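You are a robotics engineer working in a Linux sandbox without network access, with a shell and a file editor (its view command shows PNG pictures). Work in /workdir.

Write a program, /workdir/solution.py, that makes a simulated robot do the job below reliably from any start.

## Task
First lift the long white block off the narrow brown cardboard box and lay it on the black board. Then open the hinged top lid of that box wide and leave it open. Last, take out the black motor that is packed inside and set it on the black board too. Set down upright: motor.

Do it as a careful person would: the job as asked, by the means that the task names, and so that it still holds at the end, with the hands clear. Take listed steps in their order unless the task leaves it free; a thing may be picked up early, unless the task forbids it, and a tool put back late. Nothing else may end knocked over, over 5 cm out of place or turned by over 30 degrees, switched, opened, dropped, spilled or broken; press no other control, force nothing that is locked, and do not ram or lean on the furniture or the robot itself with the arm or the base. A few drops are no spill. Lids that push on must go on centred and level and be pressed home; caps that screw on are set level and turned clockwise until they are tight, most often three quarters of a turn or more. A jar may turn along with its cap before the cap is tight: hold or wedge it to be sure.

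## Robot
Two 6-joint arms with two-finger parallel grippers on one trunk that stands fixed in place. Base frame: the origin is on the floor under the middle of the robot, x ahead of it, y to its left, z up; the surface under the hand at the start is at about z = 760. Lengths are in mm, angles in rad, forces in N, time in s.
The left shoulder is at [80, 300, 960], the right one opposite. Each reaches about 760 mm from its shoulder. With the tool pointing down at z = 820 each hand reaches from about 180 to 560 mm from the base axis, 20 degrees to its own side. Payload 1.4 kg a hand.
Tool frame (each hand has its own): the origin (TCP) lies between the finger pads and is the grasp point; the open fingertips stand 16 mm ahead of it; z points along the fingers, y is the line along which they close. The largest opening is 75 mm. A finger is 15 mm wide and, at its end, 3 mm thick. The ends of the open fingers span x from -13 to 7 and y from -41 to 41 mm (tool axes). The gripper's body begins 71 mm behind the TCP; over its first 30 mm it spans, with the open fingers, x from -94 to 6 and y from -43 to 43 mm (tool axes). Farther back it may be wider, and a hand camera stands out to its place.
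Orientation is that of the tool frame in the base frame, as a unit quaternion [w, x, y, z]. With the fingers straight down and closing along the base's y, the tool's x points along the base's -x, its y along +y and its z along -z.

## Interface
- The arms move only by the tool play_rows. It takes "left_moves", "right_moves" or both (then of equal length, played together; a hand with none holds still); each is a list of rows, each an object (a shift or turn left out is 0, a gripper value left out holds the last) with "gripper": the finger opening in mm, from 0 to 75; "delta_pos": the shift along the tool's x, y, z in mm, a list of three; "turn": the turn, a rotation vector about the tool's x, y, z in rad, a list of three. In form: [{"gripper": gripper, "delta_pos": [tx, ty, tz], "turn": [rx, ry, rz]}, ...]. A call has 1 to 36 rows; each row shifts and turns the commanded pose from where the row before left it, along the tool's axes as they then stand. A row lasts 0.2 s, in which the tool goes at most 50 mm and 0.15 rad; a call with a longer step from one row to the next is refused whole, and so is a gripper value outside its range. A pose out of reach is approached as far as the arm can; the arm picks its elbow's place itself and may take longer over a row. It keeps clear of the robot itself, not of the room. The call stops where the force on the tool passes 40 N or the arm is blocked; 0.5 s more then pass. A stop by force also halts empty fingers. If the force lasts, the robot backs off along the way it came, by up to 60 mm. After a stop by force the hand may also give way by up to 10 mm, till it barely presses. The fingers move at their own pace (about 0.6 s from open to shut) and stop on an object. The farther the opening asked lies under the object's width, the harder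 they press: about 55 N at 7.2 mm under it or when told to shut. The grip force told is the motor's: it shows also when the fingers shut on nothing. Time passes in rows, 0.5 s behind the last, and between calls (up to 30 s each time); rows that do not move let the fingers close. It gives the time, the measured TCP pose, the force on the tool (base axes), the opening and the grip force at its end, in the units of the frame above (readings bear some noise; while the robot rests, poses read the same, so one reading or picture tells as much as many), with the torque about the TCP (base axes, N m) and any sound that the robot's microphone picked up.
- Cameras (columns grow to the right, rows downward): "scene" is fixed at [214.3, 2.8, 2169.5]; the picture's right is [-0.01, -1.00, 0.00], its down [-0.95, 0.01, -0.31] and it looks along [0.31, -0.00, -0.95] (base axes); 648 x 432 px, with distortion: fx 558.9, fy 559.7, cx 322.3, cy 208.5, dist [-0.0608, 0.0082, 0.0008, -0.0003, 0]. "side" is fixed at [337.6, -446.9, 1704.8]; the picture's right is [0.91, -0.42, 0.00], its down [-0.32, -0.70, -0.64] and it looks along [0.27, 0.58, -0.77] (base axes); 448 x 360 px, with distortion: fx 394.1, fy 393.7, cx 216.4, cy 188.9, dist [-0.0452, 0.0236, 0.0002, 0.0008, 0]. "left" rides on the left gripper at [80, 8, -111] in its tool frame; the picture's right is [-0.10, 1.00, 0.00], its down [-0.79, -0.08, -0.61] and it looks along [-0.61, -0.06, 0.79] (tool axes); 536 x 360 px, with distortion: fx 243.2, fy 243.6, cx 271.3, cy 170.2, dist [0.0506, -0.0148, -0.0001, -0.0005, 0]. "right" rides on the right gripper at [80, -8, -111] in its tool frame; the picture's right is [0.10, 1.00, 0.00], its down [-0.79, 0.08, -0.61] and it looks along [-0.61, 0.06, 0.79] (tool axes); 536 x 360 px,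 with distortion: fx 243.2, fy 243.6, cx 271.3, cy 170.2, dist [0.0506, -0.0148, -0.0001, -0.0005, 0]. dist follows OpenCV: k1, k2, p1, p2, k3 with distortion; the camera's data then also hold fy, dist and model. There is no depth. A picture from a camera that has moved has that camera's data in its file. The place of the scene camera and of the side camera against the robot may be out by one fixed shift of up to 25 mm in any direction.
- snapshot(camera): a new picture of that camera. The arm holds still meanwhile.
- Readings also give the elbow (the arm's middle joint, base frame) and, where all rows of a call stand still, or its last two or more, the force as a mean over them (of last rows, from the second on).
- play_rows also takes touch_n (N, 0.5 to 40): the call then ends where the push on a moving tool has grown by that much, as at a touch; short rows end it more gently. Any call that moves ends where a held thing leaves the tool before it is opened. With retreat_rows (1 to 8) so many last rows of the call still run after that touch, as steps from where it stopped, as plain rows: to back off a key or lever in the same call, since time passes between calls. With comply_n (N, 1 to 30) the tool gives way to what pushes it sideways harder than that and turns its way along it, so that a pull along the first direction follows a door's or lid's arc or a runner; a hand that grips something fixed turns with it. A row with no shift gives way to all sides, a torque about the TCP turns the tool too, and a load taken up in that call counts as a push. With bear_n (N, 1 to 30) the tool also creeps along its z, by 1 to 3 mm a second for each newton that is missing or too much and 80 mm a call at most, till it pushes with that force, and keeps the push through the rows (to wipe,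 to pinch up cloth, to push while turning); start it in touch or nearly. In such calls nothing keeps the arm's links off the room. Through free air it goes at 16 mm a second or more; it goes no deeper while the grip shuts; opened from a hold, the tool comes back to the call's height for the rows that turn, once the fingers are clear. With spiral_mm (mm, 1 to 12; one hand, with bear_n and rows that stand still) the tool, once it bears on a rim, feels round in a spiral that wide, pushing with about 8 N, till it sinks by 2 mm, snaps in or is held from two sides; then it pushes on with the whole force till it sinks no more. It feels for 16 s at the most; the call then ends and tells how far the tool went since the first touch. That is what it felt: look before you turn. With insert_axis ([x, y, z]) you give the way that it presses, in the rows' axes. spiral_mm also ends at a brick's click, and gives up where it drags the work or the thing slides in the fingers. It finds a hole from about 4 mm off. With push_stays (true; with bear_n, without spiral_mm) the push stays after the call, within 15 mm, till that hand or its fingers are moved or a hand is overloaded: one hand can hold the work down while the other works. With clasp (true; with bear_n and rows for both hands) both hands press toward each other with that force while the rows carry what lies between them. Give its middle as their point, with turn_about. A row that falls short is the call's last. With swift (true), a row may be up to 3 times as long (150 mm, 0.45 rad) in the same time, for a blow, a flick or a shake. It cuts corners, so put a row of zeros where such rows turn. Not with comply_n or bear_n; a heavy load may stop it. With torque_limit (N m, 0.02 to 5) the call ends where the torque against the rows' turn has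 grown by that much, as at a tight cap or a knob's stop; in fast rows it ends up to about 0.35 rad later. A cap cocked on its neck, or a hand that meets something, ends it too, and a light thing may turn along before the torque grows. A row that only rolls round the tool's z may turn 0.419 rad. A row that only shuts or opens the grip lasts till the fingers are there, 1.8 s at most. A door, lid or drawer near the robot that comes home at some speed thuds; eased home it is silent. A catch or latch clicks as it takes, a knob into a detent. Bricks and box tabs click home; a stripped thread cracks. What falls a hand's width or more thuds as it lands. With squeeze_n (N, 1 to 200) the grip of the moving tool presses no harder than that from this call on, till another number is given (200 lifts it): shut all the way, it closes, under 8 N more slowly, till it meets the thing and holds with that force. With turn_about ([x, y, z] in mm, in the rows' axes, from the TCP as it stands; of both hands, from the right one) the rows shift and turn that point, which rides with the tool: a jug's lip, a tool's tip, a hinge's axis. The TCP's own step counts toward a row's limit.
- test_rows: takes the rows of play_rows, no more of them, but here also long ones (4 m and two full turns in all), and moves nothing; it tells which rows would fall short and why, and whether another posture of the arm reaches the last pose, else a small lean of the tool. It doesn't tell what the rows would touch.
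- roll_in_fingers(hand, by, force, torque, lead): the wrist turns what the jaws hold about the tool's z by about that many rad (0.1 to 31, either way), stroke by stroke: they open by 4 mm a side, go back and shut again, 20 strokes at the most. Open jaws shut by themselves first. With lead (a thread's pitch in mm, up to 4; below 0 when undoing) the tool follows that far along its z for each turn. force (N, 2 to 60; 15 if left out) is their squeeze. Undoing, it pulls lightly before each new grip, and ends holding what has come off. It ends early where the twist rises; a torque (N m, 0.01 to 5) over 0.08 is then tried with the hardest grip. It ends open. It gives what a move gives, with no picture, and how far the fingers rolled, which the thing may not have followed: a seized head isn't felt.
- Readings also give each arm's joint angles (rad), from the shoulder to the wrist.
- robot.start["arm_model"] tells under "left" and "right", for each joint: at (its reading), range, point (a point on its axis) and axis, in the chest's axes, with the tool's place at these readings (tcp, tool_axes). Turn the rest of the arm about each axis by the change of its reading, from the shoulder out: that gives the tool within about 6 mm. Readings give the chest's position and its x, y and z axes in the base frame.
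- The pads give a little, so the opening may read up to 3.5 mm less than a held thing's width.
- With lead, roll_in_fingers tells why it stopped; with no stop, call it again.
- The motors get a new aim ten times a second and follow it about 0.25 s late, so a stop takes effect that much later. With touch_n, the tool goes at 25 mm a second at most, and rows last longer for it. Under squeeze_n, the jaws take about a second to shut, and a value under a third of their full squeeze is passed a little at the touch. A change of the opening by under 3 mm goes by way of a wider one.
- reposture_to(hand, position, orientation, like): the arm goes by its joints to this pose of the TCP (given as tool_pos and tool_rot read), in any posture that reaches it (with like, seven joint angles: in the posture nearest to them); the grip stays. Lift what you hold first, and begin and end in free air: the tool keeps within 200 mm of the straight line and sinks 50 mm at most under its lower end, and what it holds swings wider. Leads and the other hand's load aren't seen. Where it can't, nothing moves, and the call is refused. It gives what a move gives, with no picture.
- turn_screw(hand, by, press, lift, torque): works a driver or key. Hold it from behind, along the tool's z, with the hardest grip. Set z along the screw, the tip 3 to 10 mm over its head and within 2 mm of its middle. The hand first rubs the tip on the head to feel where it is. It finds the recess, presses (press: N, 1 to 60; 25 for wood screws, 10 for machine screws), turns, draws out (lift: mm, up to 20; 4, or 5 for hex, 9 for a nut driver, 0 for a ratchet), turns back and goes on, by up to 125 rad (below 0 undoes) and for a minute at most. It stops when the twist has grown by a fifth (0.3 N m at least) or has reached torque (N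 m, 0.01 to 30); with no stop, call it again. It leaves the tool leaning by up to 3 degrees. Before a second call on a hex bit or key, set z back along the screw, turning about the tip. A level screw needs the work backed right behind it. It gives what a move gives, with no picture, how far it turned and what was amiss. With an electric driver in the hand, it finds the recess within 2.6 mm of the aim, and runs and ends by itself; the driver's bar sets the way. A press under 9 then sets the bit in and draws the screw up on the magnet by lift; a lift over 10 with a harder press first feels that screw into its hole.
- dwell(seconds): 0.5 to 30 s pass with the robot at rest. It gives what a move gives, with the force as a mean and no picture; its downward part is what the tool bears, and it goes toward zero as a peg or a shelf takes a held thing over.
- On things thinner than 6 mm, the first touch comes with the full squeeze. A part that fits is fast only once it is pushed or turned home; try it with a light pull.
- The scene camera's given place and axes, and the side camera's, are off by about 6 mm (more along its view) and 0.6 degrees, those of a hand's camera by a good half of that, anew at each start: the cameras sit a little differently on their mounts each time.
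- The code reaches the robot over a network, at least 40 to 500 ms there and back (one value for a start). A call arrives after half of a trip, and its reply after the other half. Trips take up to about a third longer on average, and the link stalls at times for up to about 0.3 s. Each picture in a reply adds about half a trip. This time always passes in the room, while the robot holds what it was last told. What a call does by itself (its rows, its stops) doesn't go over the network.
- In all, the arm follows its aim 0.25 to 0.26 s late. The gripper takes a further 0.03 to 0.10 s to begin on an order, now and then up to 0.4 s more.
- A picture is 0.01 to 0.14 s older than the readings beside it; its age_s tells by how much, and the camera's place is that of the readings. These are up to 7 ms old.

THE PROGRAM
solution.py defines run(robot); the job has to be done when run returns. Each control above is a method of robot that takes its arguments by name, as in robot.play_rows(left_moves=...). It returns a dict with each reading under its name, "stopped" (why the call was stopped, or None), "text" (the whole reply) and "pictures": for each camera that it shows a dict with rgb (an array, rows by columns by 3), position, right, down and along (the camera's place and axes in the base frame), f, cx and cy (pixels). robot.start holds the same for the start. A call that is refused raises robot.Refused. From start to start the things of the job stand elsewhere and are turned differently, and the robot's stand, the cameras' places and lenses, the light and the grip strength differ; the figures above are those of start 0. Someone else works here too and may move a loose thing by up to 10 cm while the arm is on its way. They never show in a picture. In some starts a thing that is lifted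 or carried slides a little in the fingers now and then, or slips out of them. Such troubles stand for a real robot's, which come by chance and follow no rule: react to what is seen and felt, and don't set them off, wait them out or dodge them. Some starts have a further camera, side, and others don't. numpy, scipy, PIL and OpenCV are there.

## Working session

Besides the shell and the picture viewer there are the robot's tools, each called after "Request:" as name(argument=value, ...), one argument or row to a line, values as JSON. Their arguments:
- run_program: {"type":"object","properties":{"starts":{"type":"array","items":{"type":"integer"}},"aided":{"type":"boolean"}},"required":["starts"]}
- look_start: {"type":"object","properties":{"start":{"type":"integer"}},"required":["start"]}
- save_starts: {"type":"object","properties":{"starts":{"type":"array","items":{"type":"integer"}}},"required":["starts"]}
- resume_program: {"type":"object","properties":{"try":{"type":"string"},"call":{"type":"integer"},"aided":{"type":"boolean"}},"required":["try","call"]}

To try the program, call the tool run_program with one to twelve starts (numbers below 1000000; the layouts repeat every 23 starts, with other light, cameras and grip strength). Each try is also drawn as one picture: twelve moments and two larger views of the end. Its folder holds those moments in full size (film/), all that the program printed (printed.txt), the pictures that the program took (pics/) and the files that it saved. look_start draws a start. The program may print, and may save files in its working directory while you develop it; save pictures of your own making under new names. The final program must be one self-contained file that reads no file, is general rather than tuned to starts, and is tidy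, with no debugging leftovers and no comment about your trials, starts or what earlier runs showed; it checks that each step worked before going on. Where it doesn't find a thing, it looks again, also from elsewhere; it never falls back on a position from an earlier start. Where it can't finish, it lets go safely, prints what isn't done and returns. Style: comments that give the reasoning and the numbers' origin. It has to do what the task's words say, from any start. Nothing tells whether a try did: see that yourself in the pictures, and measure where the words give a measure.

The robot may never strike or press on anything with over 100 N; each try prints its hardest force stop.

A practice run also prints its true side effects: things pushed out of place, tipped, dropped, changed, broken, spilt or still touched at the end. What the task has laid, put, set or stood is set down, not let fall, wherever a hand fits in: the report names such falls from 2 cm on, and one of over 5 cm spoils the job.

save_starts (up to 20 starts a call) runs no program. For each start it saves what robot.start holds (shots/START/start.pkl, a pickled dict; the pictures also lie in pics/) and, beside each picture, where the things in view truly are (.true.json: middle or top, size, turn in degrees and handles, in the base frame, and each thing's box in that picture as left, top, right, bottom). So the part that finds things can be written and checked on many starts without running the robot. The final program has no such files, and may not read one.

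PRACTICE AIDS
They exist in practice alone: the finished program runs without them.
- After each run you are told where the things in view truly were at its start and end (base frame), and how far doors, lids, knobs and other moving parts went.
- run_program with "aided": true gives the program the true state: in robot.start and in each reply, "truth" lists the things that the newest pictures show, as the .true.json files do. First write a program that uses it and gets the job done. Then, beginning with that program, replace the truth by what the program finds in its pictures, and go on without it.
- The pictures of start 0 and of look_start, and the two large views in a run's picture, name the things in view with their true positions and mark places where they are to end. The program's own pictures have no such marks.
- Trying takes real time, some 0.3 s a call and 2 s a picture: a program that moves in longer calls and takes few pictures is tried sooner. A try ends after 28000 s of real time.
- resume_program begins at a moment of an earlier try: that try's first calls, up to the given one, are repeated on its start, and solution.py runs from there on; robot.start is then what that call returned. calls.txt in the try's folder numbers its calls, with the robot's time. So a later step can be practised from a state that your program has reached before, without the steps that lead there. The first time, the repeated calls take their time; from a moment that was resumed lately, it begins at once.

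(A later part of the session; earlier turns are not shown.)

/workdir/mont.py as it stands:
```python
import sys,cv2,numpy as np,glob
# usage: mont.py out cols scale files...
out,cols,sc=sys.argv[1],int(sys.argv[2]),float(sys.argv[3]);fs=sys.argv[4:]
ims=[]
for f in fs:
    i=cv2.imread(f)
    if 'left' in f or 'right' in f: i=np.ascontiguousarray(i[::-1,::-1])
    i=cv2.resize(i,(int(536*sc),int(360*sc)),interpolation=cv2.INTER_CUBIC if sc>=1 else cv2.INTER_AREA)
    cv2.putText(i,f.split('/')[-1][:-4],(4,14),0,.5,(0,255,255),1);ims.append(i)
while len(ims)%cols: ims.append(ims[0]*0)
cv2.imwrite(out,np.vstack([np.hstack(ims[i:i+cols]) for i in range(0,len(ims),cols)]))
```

```bash
cd /workdir && d=runs/048_start132/pics && python3 mont.py v/a.png 4 0.6 $d/019_left.png $d/021_left.png $d/043_left.png $d/045_left.png $d/064_left.png $d/068_left.png $d/126_left.png $d/134_left.png $d/149_left.png $d/152_left.png $d/154_left.png $d/157_left.png $d/159_left.png $d/176_left.png $d/178_left.png $d/192_left.png; for s in $(seq 127 138); do echo "$s: $(ls runs/048_start$s/pics | grep 'left.png' | cut -c1-3 | tr '\n' ' ')"; done
```

```text
127: 000 007 009 012 014 017 019 021 042 044 056 059 061 063 069 072 075 079 084 103 105 108 111 113 115 130 132 152 156 159 
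128: 000 007 009 012 014 017 019 036 038 056 060 062 065 067 069 071 074 076 084 088 090 095 100 118 120 124 126 141 143 158 160 163 
129: 000 007 009 012 014 017 019 033 036 049 053 055 058 064 068 070 075 080 099 101 104 107 109 124 126 141 143 147 
130: 000 007 009 012 014 017 019 021 037 040 056 059 061 063 070 074 076 081 086 105 107 111 113 129 131 140 143 146 
131: 000 007 009 012 014 017 019 021 023 026 028 051 054 071 074 076 078 081 083 085 087 094 098 100 105 110 128 130 133 136 149 152 166 169 172 
132: 000 007 009 012 014 017 019 021 043 045 064 068 070 073 075 077 079 082 084 092 096 098 103 108 126 128 131 134 149 152 154 157 159 176 178 192 197 201 
133: 000 007 009 012 014 017 019 037 039 058 061 063 065 067 070 072 080 084 086 091 096 114 117 120 122 125 127 143 145 155 158 160 
134: 000 007 009 012 014 017 019 037 040 053 056 058 060 067 071 073 078 083 102 104 107 110 112 114 130 132 142 145 147 150 
135: 000 007 009 012 014 017 019 021 023 025 028 045 048 059 062 064 066 072 075 078 082 087 106 108 112 114 116 118 120 135 138 148 151 153 
136: 000 007 009 012 014 017 019 021 023 026 040 042 060 063 065 067 069 080 082 094 097 100 104 109 128 130 133 136 149 152 161 163 166 
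137: 000 007 009 012 014 017 019 031 033 052 055 057 059 061 063 066 077 080 083 087 092 111 113 117 119 134 136 150 152 155 
138: 000 007 009 012 014 017 019 021 040 042 058 061 063 065 067 070 080 083 086 090 095 113 116 119 121 123 137 139 148 151 154 
```

View /workdir/v/a.png

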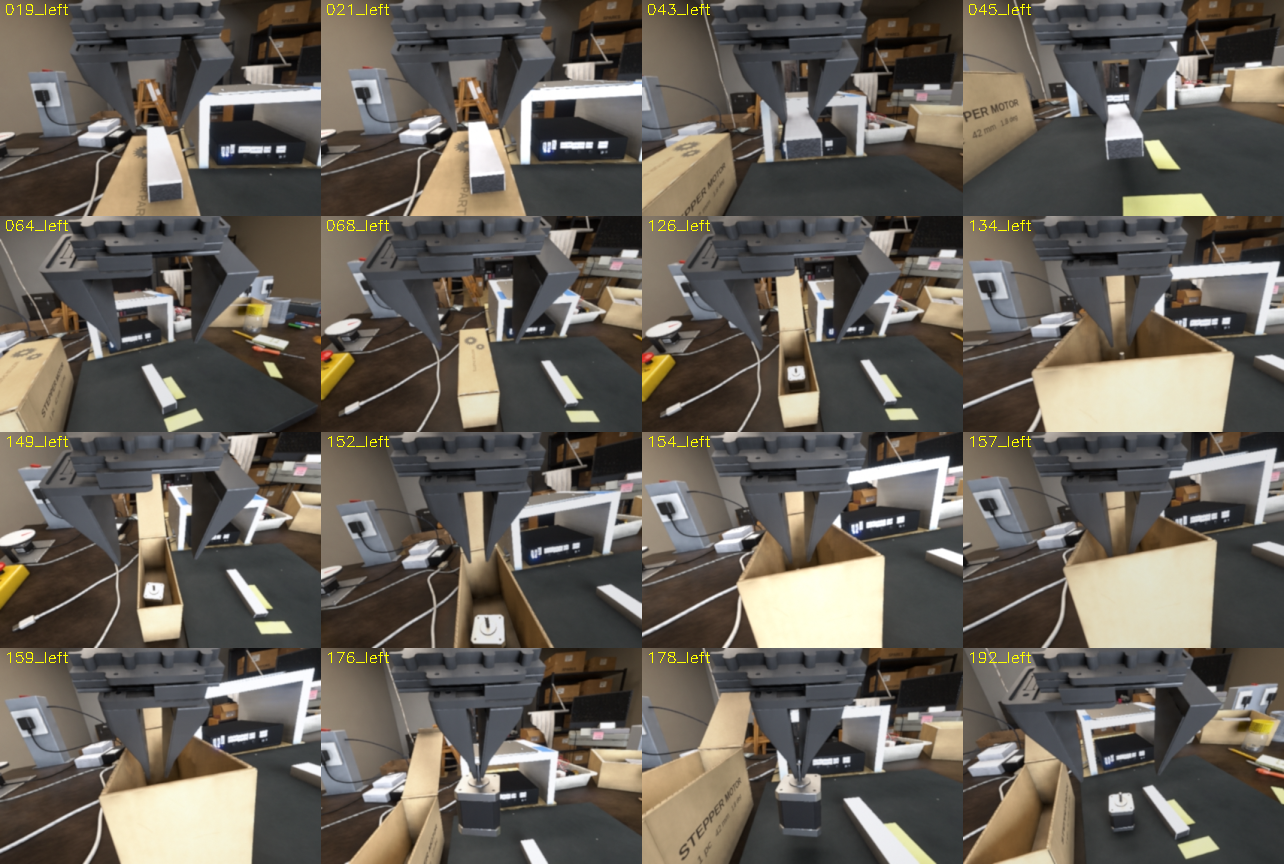

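Request:
run_program(
  starts=[139,140,141,142,143,144,145,146,147,148,149,150],
  aided=false,
)

```text
start 139: the program ran to its end; ended at 194 s after 126 calls; force stops 0; side effects: none; picture: runs/049_start139/film.png
truly, at the start (base frame, mm): white block middle [613.0, 160.0, 883.0]; black board middle [492.0, -98.0, 768.0], turned -96.0 degrees; cardboard box lid middle [588.0, 160.0, 874.0], turned to -0.0 degrees (shut 0.0, open 150.0); yellow sticky flag middle [524.0, -318.0, 760.0], turned 138.0 degrees; flat usb plug middle [466.0, 456.0, 764.0], turned -5.0 degrees; small screwdriver middle [563.0, -394.0, 767.0], turned -53.0 degrees; yellow sticky flag middle [459.0, -87.0, 779.0], turned 174.0 degrees; usb lead middle [616.0, 304.0, 764.0]; cardboard box middle [591.0, 160.0, 816.0], turned 90.0 degrees; eraser middle [450.0, -520.0, 766.0], turned -110.0 degrees; data plug middle [562.0, 456.0, 764.0], turned 30.0 degrees; yellow sticky flag middle [395.0, -66.0, 777.0], turned 81.0 degrees; driver bit middle [629.0, -398.0, 763.0], turned -88.0 degrees; sticky note pad middle [610.0, -439.0, 769.0], turned -70.0 degrees; yellow pencil middle [664.0, -426.0, 764.0], turned -92.0 degrees; data lead middle [717.0, 243.0, 766.0]
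truly, at the end (base frame, mm): white block middle [464.0, 29.0, 785.0]; black board middle [492.0, -98.0, 768.0], turned -96.0 degrees; cardboard box lid middle [768.0, 161.0, 934.0], turned to 143.6 degrees (shut 0.0, open 150.0); long stepper motor middle [578.0, 22.0, 810.0], turned 93.0 degrees; eraser middle [450.0, -520.0, 766.0], turned -110.0 degrees; flat usb plug middle [466.0, 456.0, 764.0], turned -5.0 degrees; marker pen middle [460.0, -650.0, 769.0], turned -78.0 degrees; cardboard box middle [588.0, 161.0, 816.0], turned 90.0 degrees; data plug middle [562.0, 456.0, 764.0], turned 30.0 degrees; usb lead middle [616.0, 304.0, 764.0]; yellow sticky flag middle [524.0, -318.0, 760.0], turned 138.0 degrees; small screwdriver middle [563.0, -394.0, 767.0], turned -53.0 degrees; sticky note pad middle [610.0, -439.0, 769.0], turned -70.0 degrees; driver bit middle [629.0, -398.0, 763.0], turned -88.0 degrees; yellow jar lid middle [711.0, -494.0, 844.0], turned -90.0 degrees; yellow pencil middle [664.0, -426.0, 764.0], turned -92.0 degrees
truly, parts that move: cardboard box lid turns from 0 (shut) to 150 (open) degrees: -0 at the start, -0 to 143.6 on the way, 143.6 at the end; jog button slides from 0 (shut) to 3 (open) mm: -0 at the start, -0 to -0 on the way, -0 at the end; red stop knob slides from 0 (shut) to 7 (open) mm: 0 at the start, 0 to 0 on the way, 0 at the end; self test button slides from 0 (shut) to 2 (open) mm: -0 at the start, -0 to -0 on the way, -0 at the end; home button slides from 0 (shut) to 2 (open) mm: -0 at the start, -0 to -0 on the way, -0 at the end; control box power switch turns from -9 (shut) to 9 (open) degrees: 9 at the start, 9 to 9 on the way, 9 at the end; clear button slides from 0 (shut) to 2 (open) mm: -0 at the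 start, -0 to -0 on the way, -0 at the end

start 140: the program ran to its end; ended at 195 s after 153 calls; force stops 0; side effects: none; picture: runs/049_start140/film.png
truly, at the start (base frame, mm): white block middle [617.0, 151.0, 883.0]; black board middle [584.0, -76.0, 768.0], turned -92.0 degrees; cardboard box lid middle [588.0, 160.0, 874.0], turned to -0.0 degrees (shut 0.0, open 150.0); yellow sticky flag middle [524.0, -318.0, 760.0], turned 138.0 degrees; flat usb plug middle [466.0, 456.0, 764.0], turned -5.0 degrees; small screwdriver middle [563.0, -394.0, 767.0], turned -53.0 degrees; usb lead middle [616.0, 304.0, 764.0]; cardboard box middle [591.0, 160.0, 816.0], turned 90.0 degrees; eraser middle [450.0, -520.0, 766.0], turned -110.0 degrees; data plug middle [562.0, 456.0, 764.0], turned 30.0 degrees; driver bit middle [629.0, -398.0, 763.0], turned -88.0 degrees; sticky note pad middle [610.0, -439.0, 769.0], turned -70.0 degrees; yellow sticky flag middle [485.0, -52.0, 777.0], turned 85.0 degrees; yellow sticky flag middle [549.0, -69.0, 779.0], turned 178.0 degrees; yellow pencil middle [664.0, -426.0, 764.0], turned -92.0 degrees; data lead middle [717.0, 243.0, 766.0]
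truly, at the end (base frame, mm): white block middle [577.0, -27.0, 785.0]; black board middle [584.0, -77.0, 768.0], turned -92.0 degrees; cardboard box lid middle [773.0, 160.0, 928.0], turned to 148.0 degrees (shut 0.0, open 150.0); long stepper motor middle [588.0, 47.0, 810.0], turned 85.0 degrees; eraser middle [450.0, -520.0, 766.0], turned -110.0 degrees; flat usb plug middle [466.0, 456.0, 764.0], turned -5.0 degrees; marker pen middle [460.0, -650.0, 769.0], turned -78.0 degrees; cardboard box middle [589.0, 162.0, 816.0], turned 89.0 degrees; data plug middle [562.0, 456.0, 764.0], turned 30.0 degrees; usb lead middle [616.0, 304.0, 764.0]; yellow sticky flag middle [524.0, -318.0, 760.0], turned 138.0 degrees; small screwdriver middle [563.0, -394.0, 767.0], turned -53.0 degrees; sticky note pad middle [610.0, -439.0, 769.0], turned -70.0 degrees; driver bit middle [629.0, -398.0, 763.0], turned -88.0 degrees; yellow jar lid middle [711.0, -494.0, 844.0], turned -90.0 degrees; data lead middle [717.0, 243.0, 766.0]
truly, parts that move: cardboard box lid turns from 0 (shut) to 150 (open) degrees: -0 at the start, -0 to 148 on the way, 148 at the end; jog button slides from 0 (shut) to 3 (open) mm: -0 at the start, -0 to -0 on the way, -0 at the end; red stop knob slides from 0 (shut) to 7 (open) mm: 0 at the start, 0 to 0 on the way, 0 at the end; self test button slides from 0 (shut) to 2 (open) mm: -0 at the start, -0 to -0 on the way, -0 at the end; control box power switch turns from -9 (shut) to 9 (open) degrees: 9 at the start, 9 to 9 on the way, 9 at the end; home button slides from 0 (shut) to 2 (open) mm: -0 at the start, -0 to -0 on the way, -0 at the end; clear button slides from 0 (shut) to 2 (open) mm: -0 at the start, -0 to -0 on the way, -0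 at the end

start 141: the program ran to its end; ended at 157 s after 136 calls; force stops 0; side effects: none; picture: runs/049_start141/film.png
truly, at the start (base frame, mm): white block middle [579.0, 170.0, 883.0]; black board middle [492.0, -97.0, 768.0], turned -3.0 degrees; cardboard box lid middle [588.0, 160.0, 874.0], turned to -0.0 degrees (shut 0.0, open 150.0); yellow sticky flag middle [465.0, -195.0, 777.0], turned 174.0 degrees; yellow sticky flag middle [524.0, -318.0, 760.0], turned 138.0 degrees; flat usb plug middle [466.0, 456.0, 764.0], turned -5.0 degrees; yellow sticky flag middle [483.0, -131.0, 779.0], turned -93.0 degrees; small screwdriver middle [563.0, -394.0, 767.0], turned -53.0 degrees; eraser middle [450.0, -520.0, 766.0], turned -110.0 degrees; cardboard box middle [591.0, 160.0, 816.0], turned 90.0 degrees; usb lead middle [616.0, 304.0, 764.0]; data plug middle [562.0, 456.0, 764.0], turned 30.0 degrees; driver bit middle [629.0, -398.0, 763.0], turned -88.0 degrees; sticky note pad middle [610.0, -439.0, 769.0], turned -70.0 degrees; yellow pencil middle [664.0, -426.0, 764.0], turned -92.0 degrees; data lead middle [717.0, 243.0, 766.0]
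truly, at the end (base frame, mm): white block middle [408.0, -25.0, 785.0]; black board middle [492.0, -97.0, 768.0], turned -3.0 degrees; cardboard box lid middle [766.0, 158.0, 939.0], turned to 140.4 degrees (shut 0.0, open 150.0); long stepper motor middle [532.0, -14.0, 810.0], turned 88.0 degrees; eraser middle [450.0, -520.0, 766.0], turned -110.0 degrees; flat usb plug middle [466.0, 456.0, 764.0], turned -5.0 degrees; marker pen middle [460.0, -650.0, 769.0], turned -78.0 degrees; cardboard box middle [590.0, 161.0, 816.0], turned 89.0 degrees; data plug middle [562.0, 456.0, 764.0], turned 30.0 degrees; usb lead middle [616.0, 304.0, 764.0]; yellow sticky flag middle [524.0, -318.0, 760.0], turned 138.0 degrees; sticky note pad middle [610.0, -439.0, 769.0], turned -70.0 degrees; small screwdriver middle [563.0, -394.0, 767.0], turned -53.0 degrees; driver bit middle [629.0, -398.0, 763.0], turned -88.0 degrees; sponge middle [470.0, -820.0, 776.0]; yellow jar lid middle [711.0, -494.0, 844.0], turned -90.0 degrees
truly, parts that move: cardboard box lid turns from 0 (shut) to 150 (open) degrees: -0 at the start, -0 to 140.4 on the way, 140.4 at the end; jog button slides from 0 (shut) to 3 (open) mm: -0 at the start, -0 to -0 on the way, -0 at the end; red stop knob slides from 0 (shut) to 7 (open) mm: 0 at the start, 0 to 0 on the way, 0 at the end; self test button slides from 0 (shut) to 2 (open) mm: -0 at the start, -0 to -0 on the way, -0 at the end; control box power switch turns from -9 (shut) to 9 (open) degrees: 9 at the start, 9 to 9 on the way, 9 at the end; home button slides from 0 (shut) to 2 (open) mm: -0 at the start, -0 to -0 on the way, -0 at the end; clear button slides from 0 (shut) to 2 (open) mm: -0 at the start, -0 to -0 on the way,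 -0 at the end

start 142: the program ran to its end; ended at 196 s after 157 calls; force stops 0; side effects: none; picture: runs/049_start142/film.png
truly, at the start (base frame, mm): white block middle [586.0, 191.0, 883.0]; black board middle [503.0, -85.0, 769.0], turned -17.0 degrees; cardboard box lid middle [588.0, 210.0, 874.0], turned to -0.0 degrees (shut 0.0, open 150.0); yellow sticky flag middle [453.0, -174.0, 777.0], turned 160.0 degrees; yellow sticky flag middle [524.0, -268.0, 760.0], turned 138.0 degrees; eraser middle [450.0, -470.0, 766.0], turned -110.0 degrees; small screwdriver middle [563.0, -344.0, 767.0], turned -53.0 degrees; yellow sticky flag middle [487.0, -115.0, 779.0], turned -107.0 degrees; cardboard box middle [591.0, 210.0, 816.0], turned 90.0 degrees; flat usb plug middle [466.0, 506.0, 764.0], turned -5.0 degrees; usb lead middle [616.0, 354.0, 764.0]; sticky note pad middle [610.0, -389.0, 769.0], turned -70.0 degrees; driver bit middle [629.0, -348.0, 763.0], turned -88.0 degrees; data plug middle [562.0, 506.0, 764.0], turned 30.0 degrees; yellow pencil middle [664.0, -376.0, 764.0], turned -92.0 degrees; marker pen middle [460.0, -600.0, 769.0], turned -78.0 degrees
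truly, at the end (base frame, mm): white block middle [432.0, -50.0, 785.0]; black board middle [503.0, -85.0, 769.0], turned -17.0 degrees; cardboard box lid middle [769.0, 211.0, 932.0], turned to 145.5 degrees (shut 0.0, open 150.0); long stepper motor middle [545.0, -11.0, 811.0], turned 85.0 degrees; eraser middle [450.0, -470.0, 766.0], turned -110.0 degrees; marker pen middle [460.0, -600.0, 769.0], turned -78.0 degrees; cardboard box middle [587.0, 211.0, 816.0], turned 90.0 degrees; usb lead middle [616.0, 354.0, 764.0]; data plug middle [562.0, 506.0, 764.0], turned 30.0 degrees; sponge middle [470.0, -770.0, 776.0]; sticky note pad middle [610.0, -389.0, 769.0], turned -70.0 degrees; small screwdriver middle [563.0, -344.0, 767.0], turned -53.0 degrees; yellow sticky flag middle [524.0, -268.0, 760.0], turned 138.0 degrees; aa battery middle [650.0, -598.0, 767.0], turned 0.0 degrees; driver bit middle [629.0, -348.0, 763.0], turned -88.0 degrees; yellow jar lid middle [711.0, -444.0, 844.0], turned -90.0 degrees
truly, parts that move: cardboard box lid turns from 0 (shut) to 150 (open) degrees: -0 at the start, -0 to 145.5 on the way, 145.5 at the end; jog button slides from 0 (shut) to 3 (open) mm: -0 at the start, -0 to -0 on the way, -0 at the end; red stop knob slides from 0 (shut) to 7 (open) mm: 0 at the start, 0 to 0 on the way, 0 at the end; self test button slides from 0 (shut) to 2 (open) mm: -0 at the start, -0 to -0 on the way, -0 at the end; home button slides from 0 (shut) to 2 (open) mm: -0 at the start, -0 to -0 on the way, -0 at the end; clear button slides from 0 (shut) to 2 (open) mm: -0 at the start, -0 to -0 on the way, -0 at the end; control box power switch turns from -9 (shut) to 9 (open) degrees: 9 at the start, 9 to 9 on the way, 9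 at the end

start 143: the program ran to its end; ended at 196 s after 147 calls; force stops 0; side effects: none; picture: runs/049_start143/film.png
truly, at the start (base frame, mm): white block middle [582.0, 208.0, 883.0]; black board middle [584.0, -26.0, 768.0], turned -92.0 degrees; cardboard box lid middle [588.0, 210.0, 874.0], turned to -0.0 degrees (shut 0.0, open 150.0); yellow sticky flag middle [524.0, -268.0, 760.0], turned 138.0 degrees; eraser middle [450.0, -470.0, 766.0], turned -110.0 degrees; small screwdriver middle [563.0, -344.0, 767.0], turned -53.0 degrees; cardboard box middle [591.0, 210.0, 816.0], turned 90.0 degrees; flat usb plug middle [466.0, 506.0, 764.0], turned -5.0 degrees; usb lead middle [616.0, 354.0, 764.0]; sticky note pad middle [610.0, -389.0, 769.0], turned -70.0 degrees; driver bit middle [629.0, -348.0, 763.0], turned -88.0 degrees; data plug middle [562.0, 506.0, 764.0], turned 30.0 degrees; yellow pencil middle [664.0, -376.0, 764.0], turned -92.0 degrees; yellow sticky flag middle [485.0, -2.0, 777.0], turned 85.0 degrees; marker pen middle [460.0, -600.0, 769.0], turned -78.0 degrees; yellow sticky flag middle [549.0, -19.0, 779.0], turned 178.0 degrees
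truly, at the end (base frame, mm): white block middle [527.0, -66.0, 785.0]; black board middle [584.0, -26.0, 768.0], turned -92.0 degrees; cardboard box lid middle [767.0, 212.0, 932.0], turned to 145.2 degrees (shut 0.0, open 150.0); long stepper motor middle [561.0, 90.0, 810.0], turned 62.0 degrees; eraser middle [450.0, -470.0, 766.0], turned -110.0 degrees; marker pen middle [460.0, -600.0, 769.0], turned -78.0 degrees; cardboard box middle [586.0, 214.0, 816.0], turned 89.0 degrees; flat usb plug middle [466.0, 506.0, 764.0], turned -5.0 degrees; usb lead middle [616.0, 354.0, 764.0]; data plug middle [562.0, 506.0, 764.0], turned 30.0 degrees; sticky note pad middle [610.0, -389.0, 769.0], turned -70.0 degrees; yellow sticky flag middle [485.0, -2.0, 777.0], turned 85.0 degrees; sponge middle [470.0, -770.0, 776.0]; small screwdriver middle [563.0, -344.0, 767.0], turned -53.0 degrees; yellow sticky flag middle [524.0, -268.0, 760.0], turned 138.0 degrees; aa battery middle [650.0, -598.0, 767.0], turned 0.0 degrees
truly, parts that move: cardboard box lid turns from 0 (shut) to 150 (open) degrees: -0 at the start, -0 to 145.2 on the way, 145.2 at the end; jog button slides from 0 (shut) to 3 (open) mm: -0 at the start, -0 to -0 on the way, -0 at the end; red stop knob slides from 0 (shut) to 7 (open) mm: 0 at the start, 0 to 0 on the way, 0 at the end; self test button slides from 0 (shut) to 2 (open) mm: -0 at the start, -0 to -0 on the way, -0 at the end; home button slides from 0 (shut) to 2 (open) mm: -0 at the start, -0 to -0 on the way, -0 at the end; clear button slides from 0 (shut) to 2 (open) mm: -0 at the start, -0 to -0 on the way, -0 at the end; control box power switch turns from -9 (shut) to 9 (open) degrees: 9 at the start, 9 to 9 on the way,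 9 at the end

start 144: the program ran to its end; ended at 181 s after 131 calls; force stops 0; side effects: none; picture: runs/049_start144/film.png
truly, at the start (base frame, mm): white block middle [603.0, 141.0, 883.0]; black board middle [506.0, -157.0, 769.0], turned 7.0 degrees; cardboard box lid middle [588.0, 160.0, 874.0], turned to -0.0 degrees (shut 0.0, open 150.0); yellow sticky flag middle [498.0, -258.0, 777.0], turned -175.0 degrees; yellow sticky flag middle [524.0, -318.0, 760.0], turned 138.0 degrees; yellow sticky flag middle [506.0, -192.0, 779.0], turned -82.0 degrees; flat usb plug middle [466.0, 456.0, 764.0], turned -5.0 degrees; small screwdriver middle [563.0, -394.0, 767.0], turned -53.0 degrees; usb lead middle [616.0, 304.0, 764.0]; cardboard box middle [591.0, 160.0, 816.0], turned 90.0 degrees; eraser middle [450.0, -520.0, 766.0], turned -110.0 degrees; data plug middle [562.0, 456.0, 764.0], turned 30.0 degrees; driver bit middle [629.0, -398.0, 763.0], turned -88.0 degrees; sticky note pad middle [610.0, -439.0, 769.0], turned -70.0 degrees; yellow pencil middle [664.0, -426.0, 764.0], turned -92.0 degrees; data lead middle [717.0, 243.0, 766.0]
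truly, at the end (base frame, mm): white block middle [416.0, -143.0, 785.0]; black board middle [506.0, -157.0, 769.0], turned 7.0 degrees; cardboard box lid middle [765.0, 163.0, 935.0], turned to 143.1 degrees (shut 0.0, open 150.0); long stepper motor middle [487.0, -75.0, 811.0], turned 89.0 degrees; eraser middle [450.0, -520.0, 766.0], turned -110.0 degrees; flat usb plug middle [466.0, 456.0, 764.0], turned -5.0 degrees; marker pen middle [460.0, -650.0, 769.0], turned -78.0 degrees; cardboard box middle [586.0, 162.0, 816.0], turned 90.0 degrees; data plug middle [562.0, 456.0, 764.0], turned 30.0 degrees; usb lead middle [616.0, 304.0, 764.0]; yellow sticky flag middle [524.0, -318.0, 760.0], turned 138.0 degrees; sticky note pad middle [610.0, -439.0, 769.0], turned -70.0 degrees; small screwdriver middle [563.0, -394.0, 767.0], turned -53.0 degrees; yellow sticky flag middle [498.0, -258.0, 777.0], turned -175.0 degrees; driver bit middle [629.0, -398.0, 763.0], turned -88.0 degrees; sponge middle [470.0, -820.0, 776.0]
truly, parts that move: cardboard box lid turns from 0 (shut) to 150 (open) degrees: -0 at the start, -0 to 143.1 on the way, 143.1 at the end; jog button slides from 0 (shut) to 3 (open) mm: -0 at the start, -0 to -0 on the way, -0 at the end; red stop knob slides from 0 (shut) to 7 (open) mm: 0 at the start, 0 to 0 on the way, 0 at the end; self test button slides from 0 (shut) to 2 (open) mm: -0 at the start, -0 to -0 on the way, -0 at the end; control box power switch turns from -9 (shut) to 9 (open) degrees: 9 at the start, 9 to 9 on the way, 9 at the end; home button slides from 0 (shut) to 2 (open) mm: -0 at the start, -0 to -0 on the way, -0 at the end; clear button slides from 0 (shut) to 2 (open) mm: -0 at the start, -0 to -0 on the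 way, -0 at the end

start 145: the program ran to its end; ended at 190 s after 130 calls; force stops 0; side effects: none; picture: runs/049_start145/film.png
truly, at the start (base frame, mm): white block middle [606.0, 141.0, 883.0]; black board middle [545.0, -146.0, 769.0], turned 91.0 degrees; cardboard box lid middle [588.0, 160.0, 874.0], turned to -0.0 degrees (shut 0.0, open 150.0); yellow sticky flag middle [524.0, -318.0, 760.0], turned 138.0 degrees; flat usb plug middle [466.0, 456.0, 764.0], turned -5.0 degrees; small screwdriver middle [563.0, -394.0, 767.0], turned -53.0 degrees; usb lead middle [616.0, 304.0, 764.0]; cardboard box middle [591.0, 160.0, 816.0], turned 90.0 degrees; eraser middle [450.0, -520.0, 766.0], turned -110.0 degrees; data plug middle [562.0, 456.0, 764.0], turned 30.0 degrees; yellow sticky flag middle [580.0, -151.0, 779.0], turned 1.0 degrees; driver bit middle [629.0, -398.0, 763.0], turned -88.0 degrees; sticky note pad middle [610.0, -439.0, 769.0], turned -70.0 degrees; yellow sticky flag middle [645.0, -165.0, 777.0], turned -92.0 degrees; yellow pencil middle [664.0, -426.0, 764.0], turned -92.0 degrees; data lead middle [717.0, 243.0, 766.0]
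truly, at the end (base frame, mm): white block middle [490.0, -107.0, 785.0]; black board middle [545.0, -146.0, 769.0], turned 91.0 degrees; cardboard box lid middle [766.0, 160.0, 935.0], turned to 142.9 degrees (shut 0.0, open 150.0); long stepper motor middle [536.0, -16.0, 811.0], turned 89.0 degrees; eraser middle [450.0, -520.0, 766.0], turned -110.0 degrees; flat usb plug middle [466.0, 456.0, 764.0], turned -5.0 degrees; marker pen middle [460.0, -650.0, 769.0], turned -78.0 degrees; cardboard box middle [587.0, 160.0, 816.0], turned 90.0 degrees; data plug middle [562.0, 456.0, 764.0], turned 30.0 degrees; usb lead middle [616.0, 304.0, 764.0]; yellow sticky flag middle [524.0, -318.0, 760.0], turned 138.0 degrees; sticky note pad middle [610.0, -439.0, 769.0], turned -70.0 degrees; small screwdriver middle [563.0, -394.0, 767.0], turned -53.0 degrees; driver bit middle [629.0, -398.0, 763.0], turned -88.0 degrees; sponge middle [470.0, -820.0, 776.0]; yellow jar lid middle [711.0, -494.0, 844.0], turned -90.0 degrees
truly, parts that move: cardboard box lid turns from 0 (shut) to 150 (open) degrees: -0 at the start, -0 to 142.9 on the way, 142.9 at the end; jog button slides from 0 (shut) to 3 (open) mm: -0 at the start, -0 to -0 on the way, -0 at the end; red stop knob slides from 0 (shut) to 7 (open) mm: 0 at the start, 0 to 0 on the way, 0 at the end; control box power switch turns from -9 (shut) to 9 (open) degrees: 9 at the start, 9 to 9 on the way, 9 at the end; self test button slides from 0 (shut) to 2 (open) mm: -0 at the start, -0 to -0 on the way, -0 at the end; home button slides from 0 (shut) to 2 (open) mm: -0 at the start, -0 to -0 on the way, -0 at the end; clear button slides from 0 (shut) to 2 (open) mm: -0 at the start, -0 to -0 on the way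, -0 at the end

start 146: the program ran to its end; ended at 177 s after 164 calls; force stops 0; side effects: none; picture: runs/049_start146/film.png
truly, at the start (base frame, mm): white block middle [634.0, 151.0, 883.0]; black board middle [532.0, -131.0, 769.0], turned 81.0 degrees; cardboard box lid middle [588.0, 160.0, 874.0], turned to -0.0 degrees (shut 0.0, open 150.0); yellow sticky flag middle [524.0, -318.0, 760.0], turned 138.0 degrees; flat usb plug middle [466.0, 456.0, 764.0], turned -5.0 degrees; small screwdriver middle [563.0, -394.0, 767.0], turned -53.0 degrees; usb lead middle [616.0, 304.0, 764.0]; cardboard box middle [591.0, 160.0, 816.0], turned 90.0 degrees; eraser middle [450.0, -520.0, 766.0], turned -110.0 degrees; data plug middle [562.0, 456.0, 764.0], turned 30.0 degrees; yellow sticky flag middle [564.0, -143.0, 779.0], turned -9.0 degrees; driver bit middle [629.0, -398.0, 763.0], turned -88.0 degrees; sticky note pad middle [610.0, -439.0, 769.0], turned -70.0 degrees; yellow sticky flag middle [627.0, -167.0, 777.0], turned -102.0 degrees; yellow pencil middle [664.0, -426.0, 764.0], turned -92.0 degrees; data lead middle [717.0, 243.0, 766.0]
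truly, at the end (base frame, mm): white block middle [469.0, -187.0, 785.0]; black board middle [532.0, -131.0, 769.0], turned 81.0 degrees; cardboard box lid middle [766.0, 161.0, 936.0], turned to 142.2 degrees (shut 0.0, open 150.0); long stepper motor middle [553.0, -12.0, 811.0], turned 92.0 degrees; eraser middle [450.0, -520.0, 766.0], turned -110.0 degrees; flat usb plug middle [466.0, 456.0, 764.0], turned -5.0 degrees; marker pen middle [460.0, -650.0, 769.0], turned -78.0 degrees; cardboard box middle [588.0, 161.0, 816.0], turned 90.0 degrees; data plug middle [562.0, 456.0, 764.0], turned 30.0 degrees; usb lead middle [616.0, 304.0, 764.0]; yellow sticky flag middle [524.0, -318.0, 760.0], turned 138.0 degrees; small screwdriver middle [563.0, -394.0, 767.0], turned -53.0 degrees; sticky note pad middle [610.0, -439.0, 769.0], turned -70.0 degrees; driver bit middle [629.0, -398.0, 763.0], turned -88.0 degrees; data lead middle [717.0, 243.0, 766.0]; sponge middle [470.0, -820.0, 776.0]
truly, parts that move: cardboard box lid turns from 0 (shut) to 150 (open) degrees: -0 at the start, -0 to 142.2 on the way, 142.2 at the end; jog button slides from 0 (shut) to 3 (open) mm: -0 at the start, -0 to -0 on the way, -0 at the end; red stop knob slides from 0 (shut) to 7 (open) mm: 0 at the start, 0 to 0 on the way, 0 at the end; control box power switch turns from -9 (shut) to 9 (open) degrees: 9 at the start, 9 to 9 on the way, 9 at the end; self test button slides from 0 (shut) to 2 (open) mm: -0 at the start, -0 to -0 on the way, -0 at the end; home button slides from 0 (shut) to 2 (open) mm: -0 at the start, -0 to -0 on the way, -0 at the end; clear button slides from 0 (shut) to 2 (open) mm: -0 at the start, -0 to -0 on the way, -0 at the end

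start 147: the program ran to its end; ended at 204 s after 165 calls; force stops 0; side effects: none; picture: runs/049_start147/film.png
truly, at the start (base frame, mm): white block middle [568.0, 152.0, 883.0]; black board middle [584.0, -76.0, 768.0], turned -92.0 degrees; cardboard box lid middle [588.0, 160.0, 874.0], turned to -0.0 degrees (shut 0.0, open 150.0); yellow sticky flag middle [524.0, -318.0, 760.0], turned 138.0 degrees; flat usb plug middle [466.0, 456.0, 764.0], turned -5.0 degrees; small screwdriver middle [563.0, -394.0, 767.0], turned -53.0 degrees; usb lead middle [616.0, 304.0, 764.0]; cardboard box middle [591.0, 160.0, 816.0], turned 90.0 degrees; eraser middle [450.0, -520.0, 766.0], turned -110.0 degrees; data plug middle [562.0, 456.0, 764.0], turned 30.0 degrees; driver bit middle [629.0, -398.0, 763.0], turned -88.0 degrees; sticky note pad middle [610.0, -439.0, 769.0], turned -70.0 degrees; yellow sticky flag middle [485.0, -52.0, 777.0], turned 85.0 degrees; yellow sticky flag middle [549.0, -69.0, 779.0], turned 178.0 degrees; yellow pencil middle [664.0, -426.0, 764.0], turned -92.0 degrees; data lead middle [717.0, 243.0, 766.0]
truly, at the end (base frame, mm): white block middle [528.0, -32.0, 785.0]; black board middle [584.0, -77.0, 768.0], turned -92.0 degrees; cardboard box lid middle [769.0, 159.0, 934.0], turned to 144.2 degrees (shut 0.0, open 150.0); long stepper motor middle [582.0, 46.0, 810.0], turned 90.0 degrees; eraser middle [450.0, -520.0, 766.0], turned -110.0 degrees; flat usb plug middle [466.0, 456.0, 764.0], turned -5.0 degrees; marker pen middle [460.0, -650.0, 769.0], turned -78.0 degrees; cardboard box middle [589.0, 160.0, 816.0], turned 90.0 degrees; usb lead middle [616.0, 304.0, 764.0]; data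 plug middle [562.0, 456.0, 764.0], turned 30.0 degrees; yellow sticky flag middle [524.0, -318.0, 760.0], turned 138.0 degrees; sticky note pad middle [610.0, -439.0, 769.0], turned -70.0 degrees; small screwdriver middle [563.0, -394.0, 767.0], turned -53.0 degrees; driver bit middle [629.0, -398.0, 763.0], turned -88.0 degrees; sponge middle [470.0, -820.0, 776.0]; yellow jar lid middle [711.0, -494.0, 844.0], turned -90.0 degrees
truly, parts that move: cardboard box lid turns from 0 (shut) to 150 (open) degrees: -0 at the start, -0 to 144.2 on the way, 144.2 at the end; jog button slides from 0 (shut) to 3 (open) mm: -0 at the start, -0 to -0 on the way, -0 at the end; red stop knob slides from 0 (shut) to 7 (open) mm: 0 at the start, 0 to 0 on the way, 0 at the end; control box power switch turns from -9 (shut) to 9 (open) degrees: 9 at the start, 9 to 9 on the way, 9 at the end; self test button slides from 0 (shut) to 2 (open) mm: -0 at the start, -0 to -0 on the way, -0 at the end; home button slides from 0 (shut) to 2 (open) mm: -0 at the start, -0 to -0 on the way, -0 at the end; clear button slides from 0 (shut) to 2 (open) mm: -0 at the start, -0 to -0 on the way, -0 at the end

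start 148: the program ran to its end; ended at 191 s after 137 calls; force stops 0; side effects: none; picture: runs/049_start148/film.png
truly, at the start (base frame, mm): white block middle [635.0, 158.0, 883.0]; black board middle [529.0, -151.0, 769.0], turned 176.0 degrees; cardboard box lid middle [588.0, 160.0, 874.0], turned to -0.0 degrees (shut 0.0, open 150.0); yellow sticky flag middle [524.0, -318.0, 760.0], turned 138.0 degrees; flat usb plug middle [466.0, 456.0, 764.0], turned -5.0 degrees; small screwdriver middle [563.0, -394.0, 767.0], turned -53.0 degrees; usb lead middle [616.0, 304.0, 764.0]; cardboard box middle [591.0, 160.0, 816.0], turned 90.0 degrees; eraser middle [450.0, -520.0, 766.0], turned -110.0 degrees; data plug middle [562.0, 456.0, 764.0], turned 30.0 degrees; yellow sticky flag middle [539.0, -117.0, 779.0], turned 86.0 degrees; driver bit middle [629.0, -398.0, 763.0], turned -88.0 degrees; sticky note pad middle [610.0, -439.0, 769.0], turned -70.0 degrees; yellow sticky flag middle [557.0, -53.0, 777.0], turned -7.0 degrees; yellow pencil middle [664.0, -426.0, 764.0], turned -92.0 degrees; data lead middle [717.0, 243.0, 766.0]
truly, at the end (base frame, mm): white block middle [432.0, -140.0, 785.0]; black board middle [529.0, -151.0, 769.0], turned 176.0 degrees; cardboard box lid middle [769.0, 159.0, 936.0], turned to 142.3 degrees (shut 0.0, open 150.0); long stepper motor middle [453.0, -58.0, 811.0], turned 87.0 degrees; eraser middle [450.0, -520.0, 766.0], turned -110.0 degrees; flat usb plug middle [466.0, 456.0, 764.0], turned -5.0 degrees; marker pen middle [460.0, -650.0, 769.0], turned -78.0 degrees; cardboard box middle [591.0, 160.0, 816.0], turned 90.0 degrees; usb lead middle [616.0, 304.0, 764.0]; data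 plug middle [562.0, 456.0, 764.0], turned 30.0 degrees; yellow sticky flag middle [524.0, -318.0, 760.0], turned 138.0 degrees; sticky note pad middle [610.0, -439.0, 769.0], turned -70.0 degrees; small screwdriver middle [563.0, -394.0, 767.0], turned -53.0 degrees; driver bit middle [629.0, -398.0, 763.0], turned -88.0 degrees; sponge middle [470.0, -820.0, 776.0]; data lead middle [717.0, 243.0, 766.0]
truly, parts that move: cardboard box lid turns from 0 (shut) to 150 (open) degrees: -0 at the start, -0 to 142.3 on the way, 142.3 at the end; jog button slides from 0 (shut) to 3 (open) mm: -0 at the start, -0 to -0 on the way, -0 at the end; red stop knob slides from 0 (shut) to 7 (open) mm: 0 at the start, 0 to 0 on the way, 0 at the end; control box power switch turns from -9 (shut) to 9 (open) degrees: 9 at the start, 9 to 9 on the way, 9 at the end; self test button slides from 0 (shut) to 2 (open) mm: -0 at the start, -0 to -0 on the way, -0 at the end; home button slides from 0 (shut) to 2 (open) mm: -0 at the start, -0 to -0 on the way, -0 at the end; clear button slides from 0 (shut) to 2 (open) mm: -0 at the start, -0 to -0 on the way, -0 at the end

start 149: the program ran to its end; ended at 164 s after 136 calls; force stops 0; side effects: none; picture: runs/049_start149/film.png
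truly, at the start (base frame, mm): white block middle [558.0, 172.0, 883.0]; black board middle [584.0, -76.0, 768.0], turned -92.0 degrees; cardboard box lid middle [588.0, 160.0, 874.0], turned to -0.0 degrees (shut 0.0, open 150.0); yellow sticky flag middle [524.0, -318.0, 760.0], turned 138.0 degrees; flat usb plug middle [466.0, 456.0, 764.0], turned -5.0 degrees; small screwdriver middle [563.0, -394.0, 767.0], turned -53.0 degrees; usb lead middle [616.0, 304.0, 764.0]; cardboard box middle [591.0, 160.0, 816.0], turned 90.0 degrees; data plug middle [562.0, 456.0, 764.0], turned 30.0 degrees; eraser middle [450.0, -520.0, 766.0], turned -110.0 degrees; driver bit middle [629.0, -398.0, 763.0], turned -88.0 degrees; sticky note pad middle [610.0, -439.0, 769.0], turned -70.0 degrees; yellow sticky flag middle [485.0, -52.0, 777.0], turned 85.0 degrees; yellow sticky flag middle [549.0, -69.0, 779.0], turned 178.0 degrees; yellow pencil middle [664.0, -426.0, 764.0], turned -92.0 degrees; data lead middle [717.0, 243.0, 766.0]
truly, at the end (base frame, mm): white block middle [572.0, -31.0, 785.0]; black board middle [584.0, -76.0, 768.0], turned -92.0 degrees; cardboard box lid middle [770.0, 159.0, 933.0], turned to 144.8 degrees (shut 0.0, open 150.0); long stepper motor middle [559.0, 44.0, 810.0], turned 90.0 degrees; eraser middle [450.0, -520.0, 766.0], turned -110.0 degrees; flat usb plug middle [466.0, 456.0, 764.0], turned -5.0 degrees; marker pen middle [460.0, -650.0, 769.0], turned -78.0 degrees; cardboard box middle [589.0, 160.0, 816.0], turned 90.0 degrees; data plug middle [562.0, 456.0, 764.0], turned 30.0 degrees; usb lead middle [616.0, 304.0, 764.0]; yellow sticky flag middle [524.0, -318.0, 760.0], turned 138.0 degrees; small screwdriver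 middle [563.0, -394.0, 767.0], turned -53.0 degrees; sticky note pad middle [610.0, -439.0, 769.0], turned -70.0 degrees; driver bit middle [629.0, -398.0, 763.0], turned -88.0 degrees; yellow jar lid middle [711.0, -494.0, 844.0], turned -90.0 degrees; sponge middle [470.0, -820.0, 776.0]
truly, parts that move: cardboard box lid turns from 0 (shut) to 150 (open) degrees: -0 at the start, -0 to 144.8 on the way, 144.8 at the end; jog button slides from 0 (shut) to 3 (open) mm: -0 at the start, -0 to -0 on the way, -0 at the end; red stop knob slides from 0 (shut) to 7 (open) mm: 0 at the start, 0 to 0 on the way, 0 at the end; control box power switch turns from -9 (shut) to 9 (open) degrees: 9 at the start, 9 to 9 on the way, 9 at the end; self test button slides from 0 (shut) to 2 (open) mm: -0 at the start, -0 to -0 on the way, -0 at the end; home button slides from 0 (shut) to 2 (open) mm: -0 at the start, -0 to -0 on the way, -0 at the end; clear button slides from 0 (shut) to 2 (open) mm: -0 at the start, -0 to -0 on the way, -0 at the end

start 150: the program ran to its end; ended at 182 s after 138 calls; force stops 0; side effects: none; picture: runs/049_start150/film.png
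truly, at the start (base frame, mm): white block middle [613.0, 160.0, 883.0]; black board middle [487.0, -99.0, 768.0], turned 87.0 degrees; cardboard box lid middle [588.0, 160.0, 874.0], turned to -0.0 degrees (shut 0.0, open 150.0); yellow sticky flag middle [524.0, -318.0, 760.0], turned 138.0 degrees; flat usb plug middle [466.0, 456.0, 764.0], turned -5.0 degrees; small screwdriver middle [563.0, -394.0, 767.0], turned -53.0 degrees; eraser middle [450.0, -520.0, 766.0], turned -110.0 degrees; usb lead middle [616.0, 304.0, 764.0]; cardboard box middle [591.0, 160.0, 816.0], turned 90.0 degrees; yellow sticky flag middle [521.0, -108.0, 779.0], turned -3.0 degrees; data plug middle [562.0, 456.0, 764.0], turned 30.0 degrees; driver bit middle [629.0, -398.0, 763.0], turned -88.0 degrees; sticky note pad middle [610.0, -439.0, 769.0], turned -70.0 degrees; yellow sticky flag middle [585.0, -126.0, 777.0], turned -96.0 degrees; yellow pencil middle [664.0, -426.0, 764.0], turned -92.0 degrees; data lead middle [717.0, 243.0, 766.0]
truly, at the end (base frame, mm): white block middle [431.0, -21.0, 785.0]; black board middle [487.0, -99.0, 768.0], turned 86.0 degrees; cardboard box lid middle [766.0, 161.0, 937.0], turned to 141.6 degrees (shut 0.0, open 150.0); long stepper motor middle [572.0, 26.0, 810.0], turned 88.0 degrees; eraser middle [450.0, -520.0, 766.0], turned -110.0 degrees; flat usb plug middle [466.0, 456.0, 764.0], turned -5.0 degrees; marker pen middle [460.0, -650.0, 769.0], turned -78.0 degrees; cardboard box middle [589.0, 161.0, 816.0], turned 90.0 degrees; data plug middle [562.0, 456.0, 764.0], turned 30.0 degrees; usb lead middle [616.0, 304.0, 764.0]; yellow sticky flag middle [524.0, -318.0, 760.0], turned 138.0 degrees; sticky note pad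 middle [610.0, -439.0, 769.0], turned -70.0 degrees; small screwdriver middle [563.0, -394.0, 767.0], turned -53.0 degrees; driver bit middle [629.0, -398.0, 763.0], turned -88.0 degrees; sponge middle [470.0, -820.0, 776.0]; yellow jar lid middle [711.0, -494.0, 844.0], turned -90.0 degrees
truly, parts that move: cardboard box lid turns from 0 (shut) to 150 (open) degrees: -0 at the start, -0 to 141.6 on the way, 141.6 at the end; jog button slides from 0 (shut) to 3 (open) mm: -0 at the start, -0 to -0 on the way, -0 at the end; red stop knob slides from 0 (shut) to 7 (open) mm: 0 at the start, 0 to 0 on the way, 0 at the end; self test button slides from 0 (shut) to 2 (open) mm: -0 at the start, -0 to -0 on the way, -0 at the end; control box power switch turns from -9 (shut) to 9 (open) degrees: 9 at the start, 9 to 9 on the way, 9 at the end; home button slides from 0 (shut) to 2 (open) mm: -0 at the start, -0 to -0 on the way, -0 at the end; clear button slides from 0 (shut) to 2 (open) mm: -0 at the start, -0 to -0 on the way, -0 at the end
```

```bash
cd /workdir && cmp solution.py runs/049_start150/solution.py && cmp solution.py runs/048_start127/solution.py && echo "same file as tried" && python3 - <<'E'
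import numpy as np
R={139:((464,29),(492,-98,-96),(578,22)),140:((577,-27),(584,-77,-92),(588,47)),141:((408,-25),(492,-97,-3),(532,-14)),
142:((432,-50),(503,-85,-17),(545,-11)),143:((527,-66),(584,-26,-92),(561,90)),144:((416,-143),(506,-157,7),(487,-75)),
145:((490,-107),(545,-146,91),(536,-16)),146:((469,-187),(532,-131,81),(553,-12)),147:((528,-32),(584,-77,-92),(582,46)),
148:((432,-140),(529,-151,176),(453,-58)),149:((572,-31),(584,-76,-92),(559,44)),150:((431,-21),(487,-99,86),(572,26))}
for s,(b,(x,y,a),m) in R.items():
    c,n=np.cos(np.radians(a)),np.sin(np.radians(a))
    out=[]
    for p in (b,m):
        d=np.subtract(p,(x,y)); l=np.array([c*d[0]+n*d[1],-n*d[0]+c*d[1]])
        out.append((np.array([189,156])-abs(l)).round())
    print(s,'block middle to edges',out[0],'motor middle to edges',out[1])
E
for s in $(seq 139 150); do echo "$s [$(cat runs/049_start$s/printed.txt | tr '\n' '|')]: $(ls runs/049_start$s/pics | grep 'left.png' | cut -c1-3 | tr '\n' ' ')"; done; ls runs/049_start139/film
```

```text
same file as tried
139 block middle to edges [ 66. 115.] motor middle to edges [61. 83.]
140 block middle to edges [139. 147.] motor middle to edges [ 65. 156.]
141 block middle to edges [101.  88.] motor middle to edges [153.  71.]
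142 block middle to edges [111. 143.] motor middle to edges [170.  73.]
143 block middle to edges [147. 100.] motor middle to edges [ 74. 129.]
144 block middle to edges [101. 131.] motor middle to edges [180.  72.]
145 block middle to edges [149. 102.] motor middle to edges [ 59. 149.]
146 block middle to edges [124. 103.] motor middle to edges [ 68. 154.]
147 block middle to edges [146.  98.] motor middle to edges [ 66. 150.]
148 block middle to edges [ 91. 152.] motor middle to edges [107.  69.]
149 block middle to edges [144. 142.] motor middle to edges [ 70. 127.]
150 block middle to edges [115.  95.] motor middle to edges [58. 80.]
139 []: 000 007 009 012 014 017 019 021 040 042 059 062 064 066 075 078 081 085 091 110 112 115 118 133 135 144 146 149 
140 []: 000 007 009 012 014 017 019 021 023 026 039 041 056 059 061 063 066 068 075 078 081 085 090 110 112 115 118 135 137 140 142 158 160 172 175 177 
141 []: 000 007 009 012 014 017 019 021 023 043 046 063 066 068 070 078 082 084 089 094 112 115 118 120 123 125 140 142 151 154 158 
142 []: 000 007 009 012 014 017 019 033 036 054 057 059 061 063 066 076 080 082 087 092 111 113 116 119 121 142 146 148 150 166 168 177 180 182 
143 []: 000 007 009 012 014 017 019 036 038 053 056 058 060 067 071 073 078 083 102 104 107 110 126 129 131 146 148 164 168 171 
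144 []: 000 007 009 012 014 017 019 021 043 045 058 061 063 065 073 077 080 084 090 109 111 114 117 119 134 136 149 151 154 
145 []: 000 007 009 012 014 017 019 031 034 049 052 054 056 059 061 072 076 078 083 088 107 109 112 115 117 119 134 136 145 149 152 
146 []: 000 007 009 012 014 017 019 021 023 025 042 044 059 063 065 068 070 076 085 087 089 091 093 096 098 100 105 109 112 116 121 140 142 145 147 150 162 164 180 183 187 
147 []: 000 007 009 012 014 017 019 021 023 045 047 059 062 064 066 069 071 073 075 085 087 089 097 099 109 112 115 120 125 143 145 148 151 153 155 171 173 185 188 190 
148 []: 000 007 009 012 014 017 019 021 041 043 054 057 059 061 064 066 073 077 079 084 089 108 110 113 116 118 120 137 139 141 155 158 160 
149 []: 000 007 009 012 014 016 019 036 039 054 057 059 061 063 066 075 078 081 085 090 109 111 114 117 119 138 140 150 154 157 
150 []: 000 007 009 012 014 017 019 038 041 058 061 063 065 072 076 078 083 088 107 109 112 115 117 119 134 136 155 158 160 
00_0s.png
01_11s.png
02_33s.png
03_44s.png
04_60s.png
05_77s.png
06_96s.png
07_107s.png
08_128s.png
09_144s.png
10_172s.png
11_194s.png
```

```bash
cd /workdir && f(){ s=$1; shift; for n in "$@"; do echo runs/049_start$s/pics/${n}_left.png; done; } && python3 mont.py v/a.png 6 0.48 $(f 140 112 118 135 137 158 172) $(f 142 113 121 142 146 166 177) $(f 143 104 110 126 129 146 164) $(f 146 065 085 087 096 109 112) $(f 147 064 085 087 097 099 112) && python3 mont.py v/b.png 6 0.48 $(for s in $(seq 127 138); do ls runs/048_start$s/film/11_*; done) $(for s in $(seq 139 150); do ls runs/049_start$s/film/11_*; done)
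```

```text
(no output)
```

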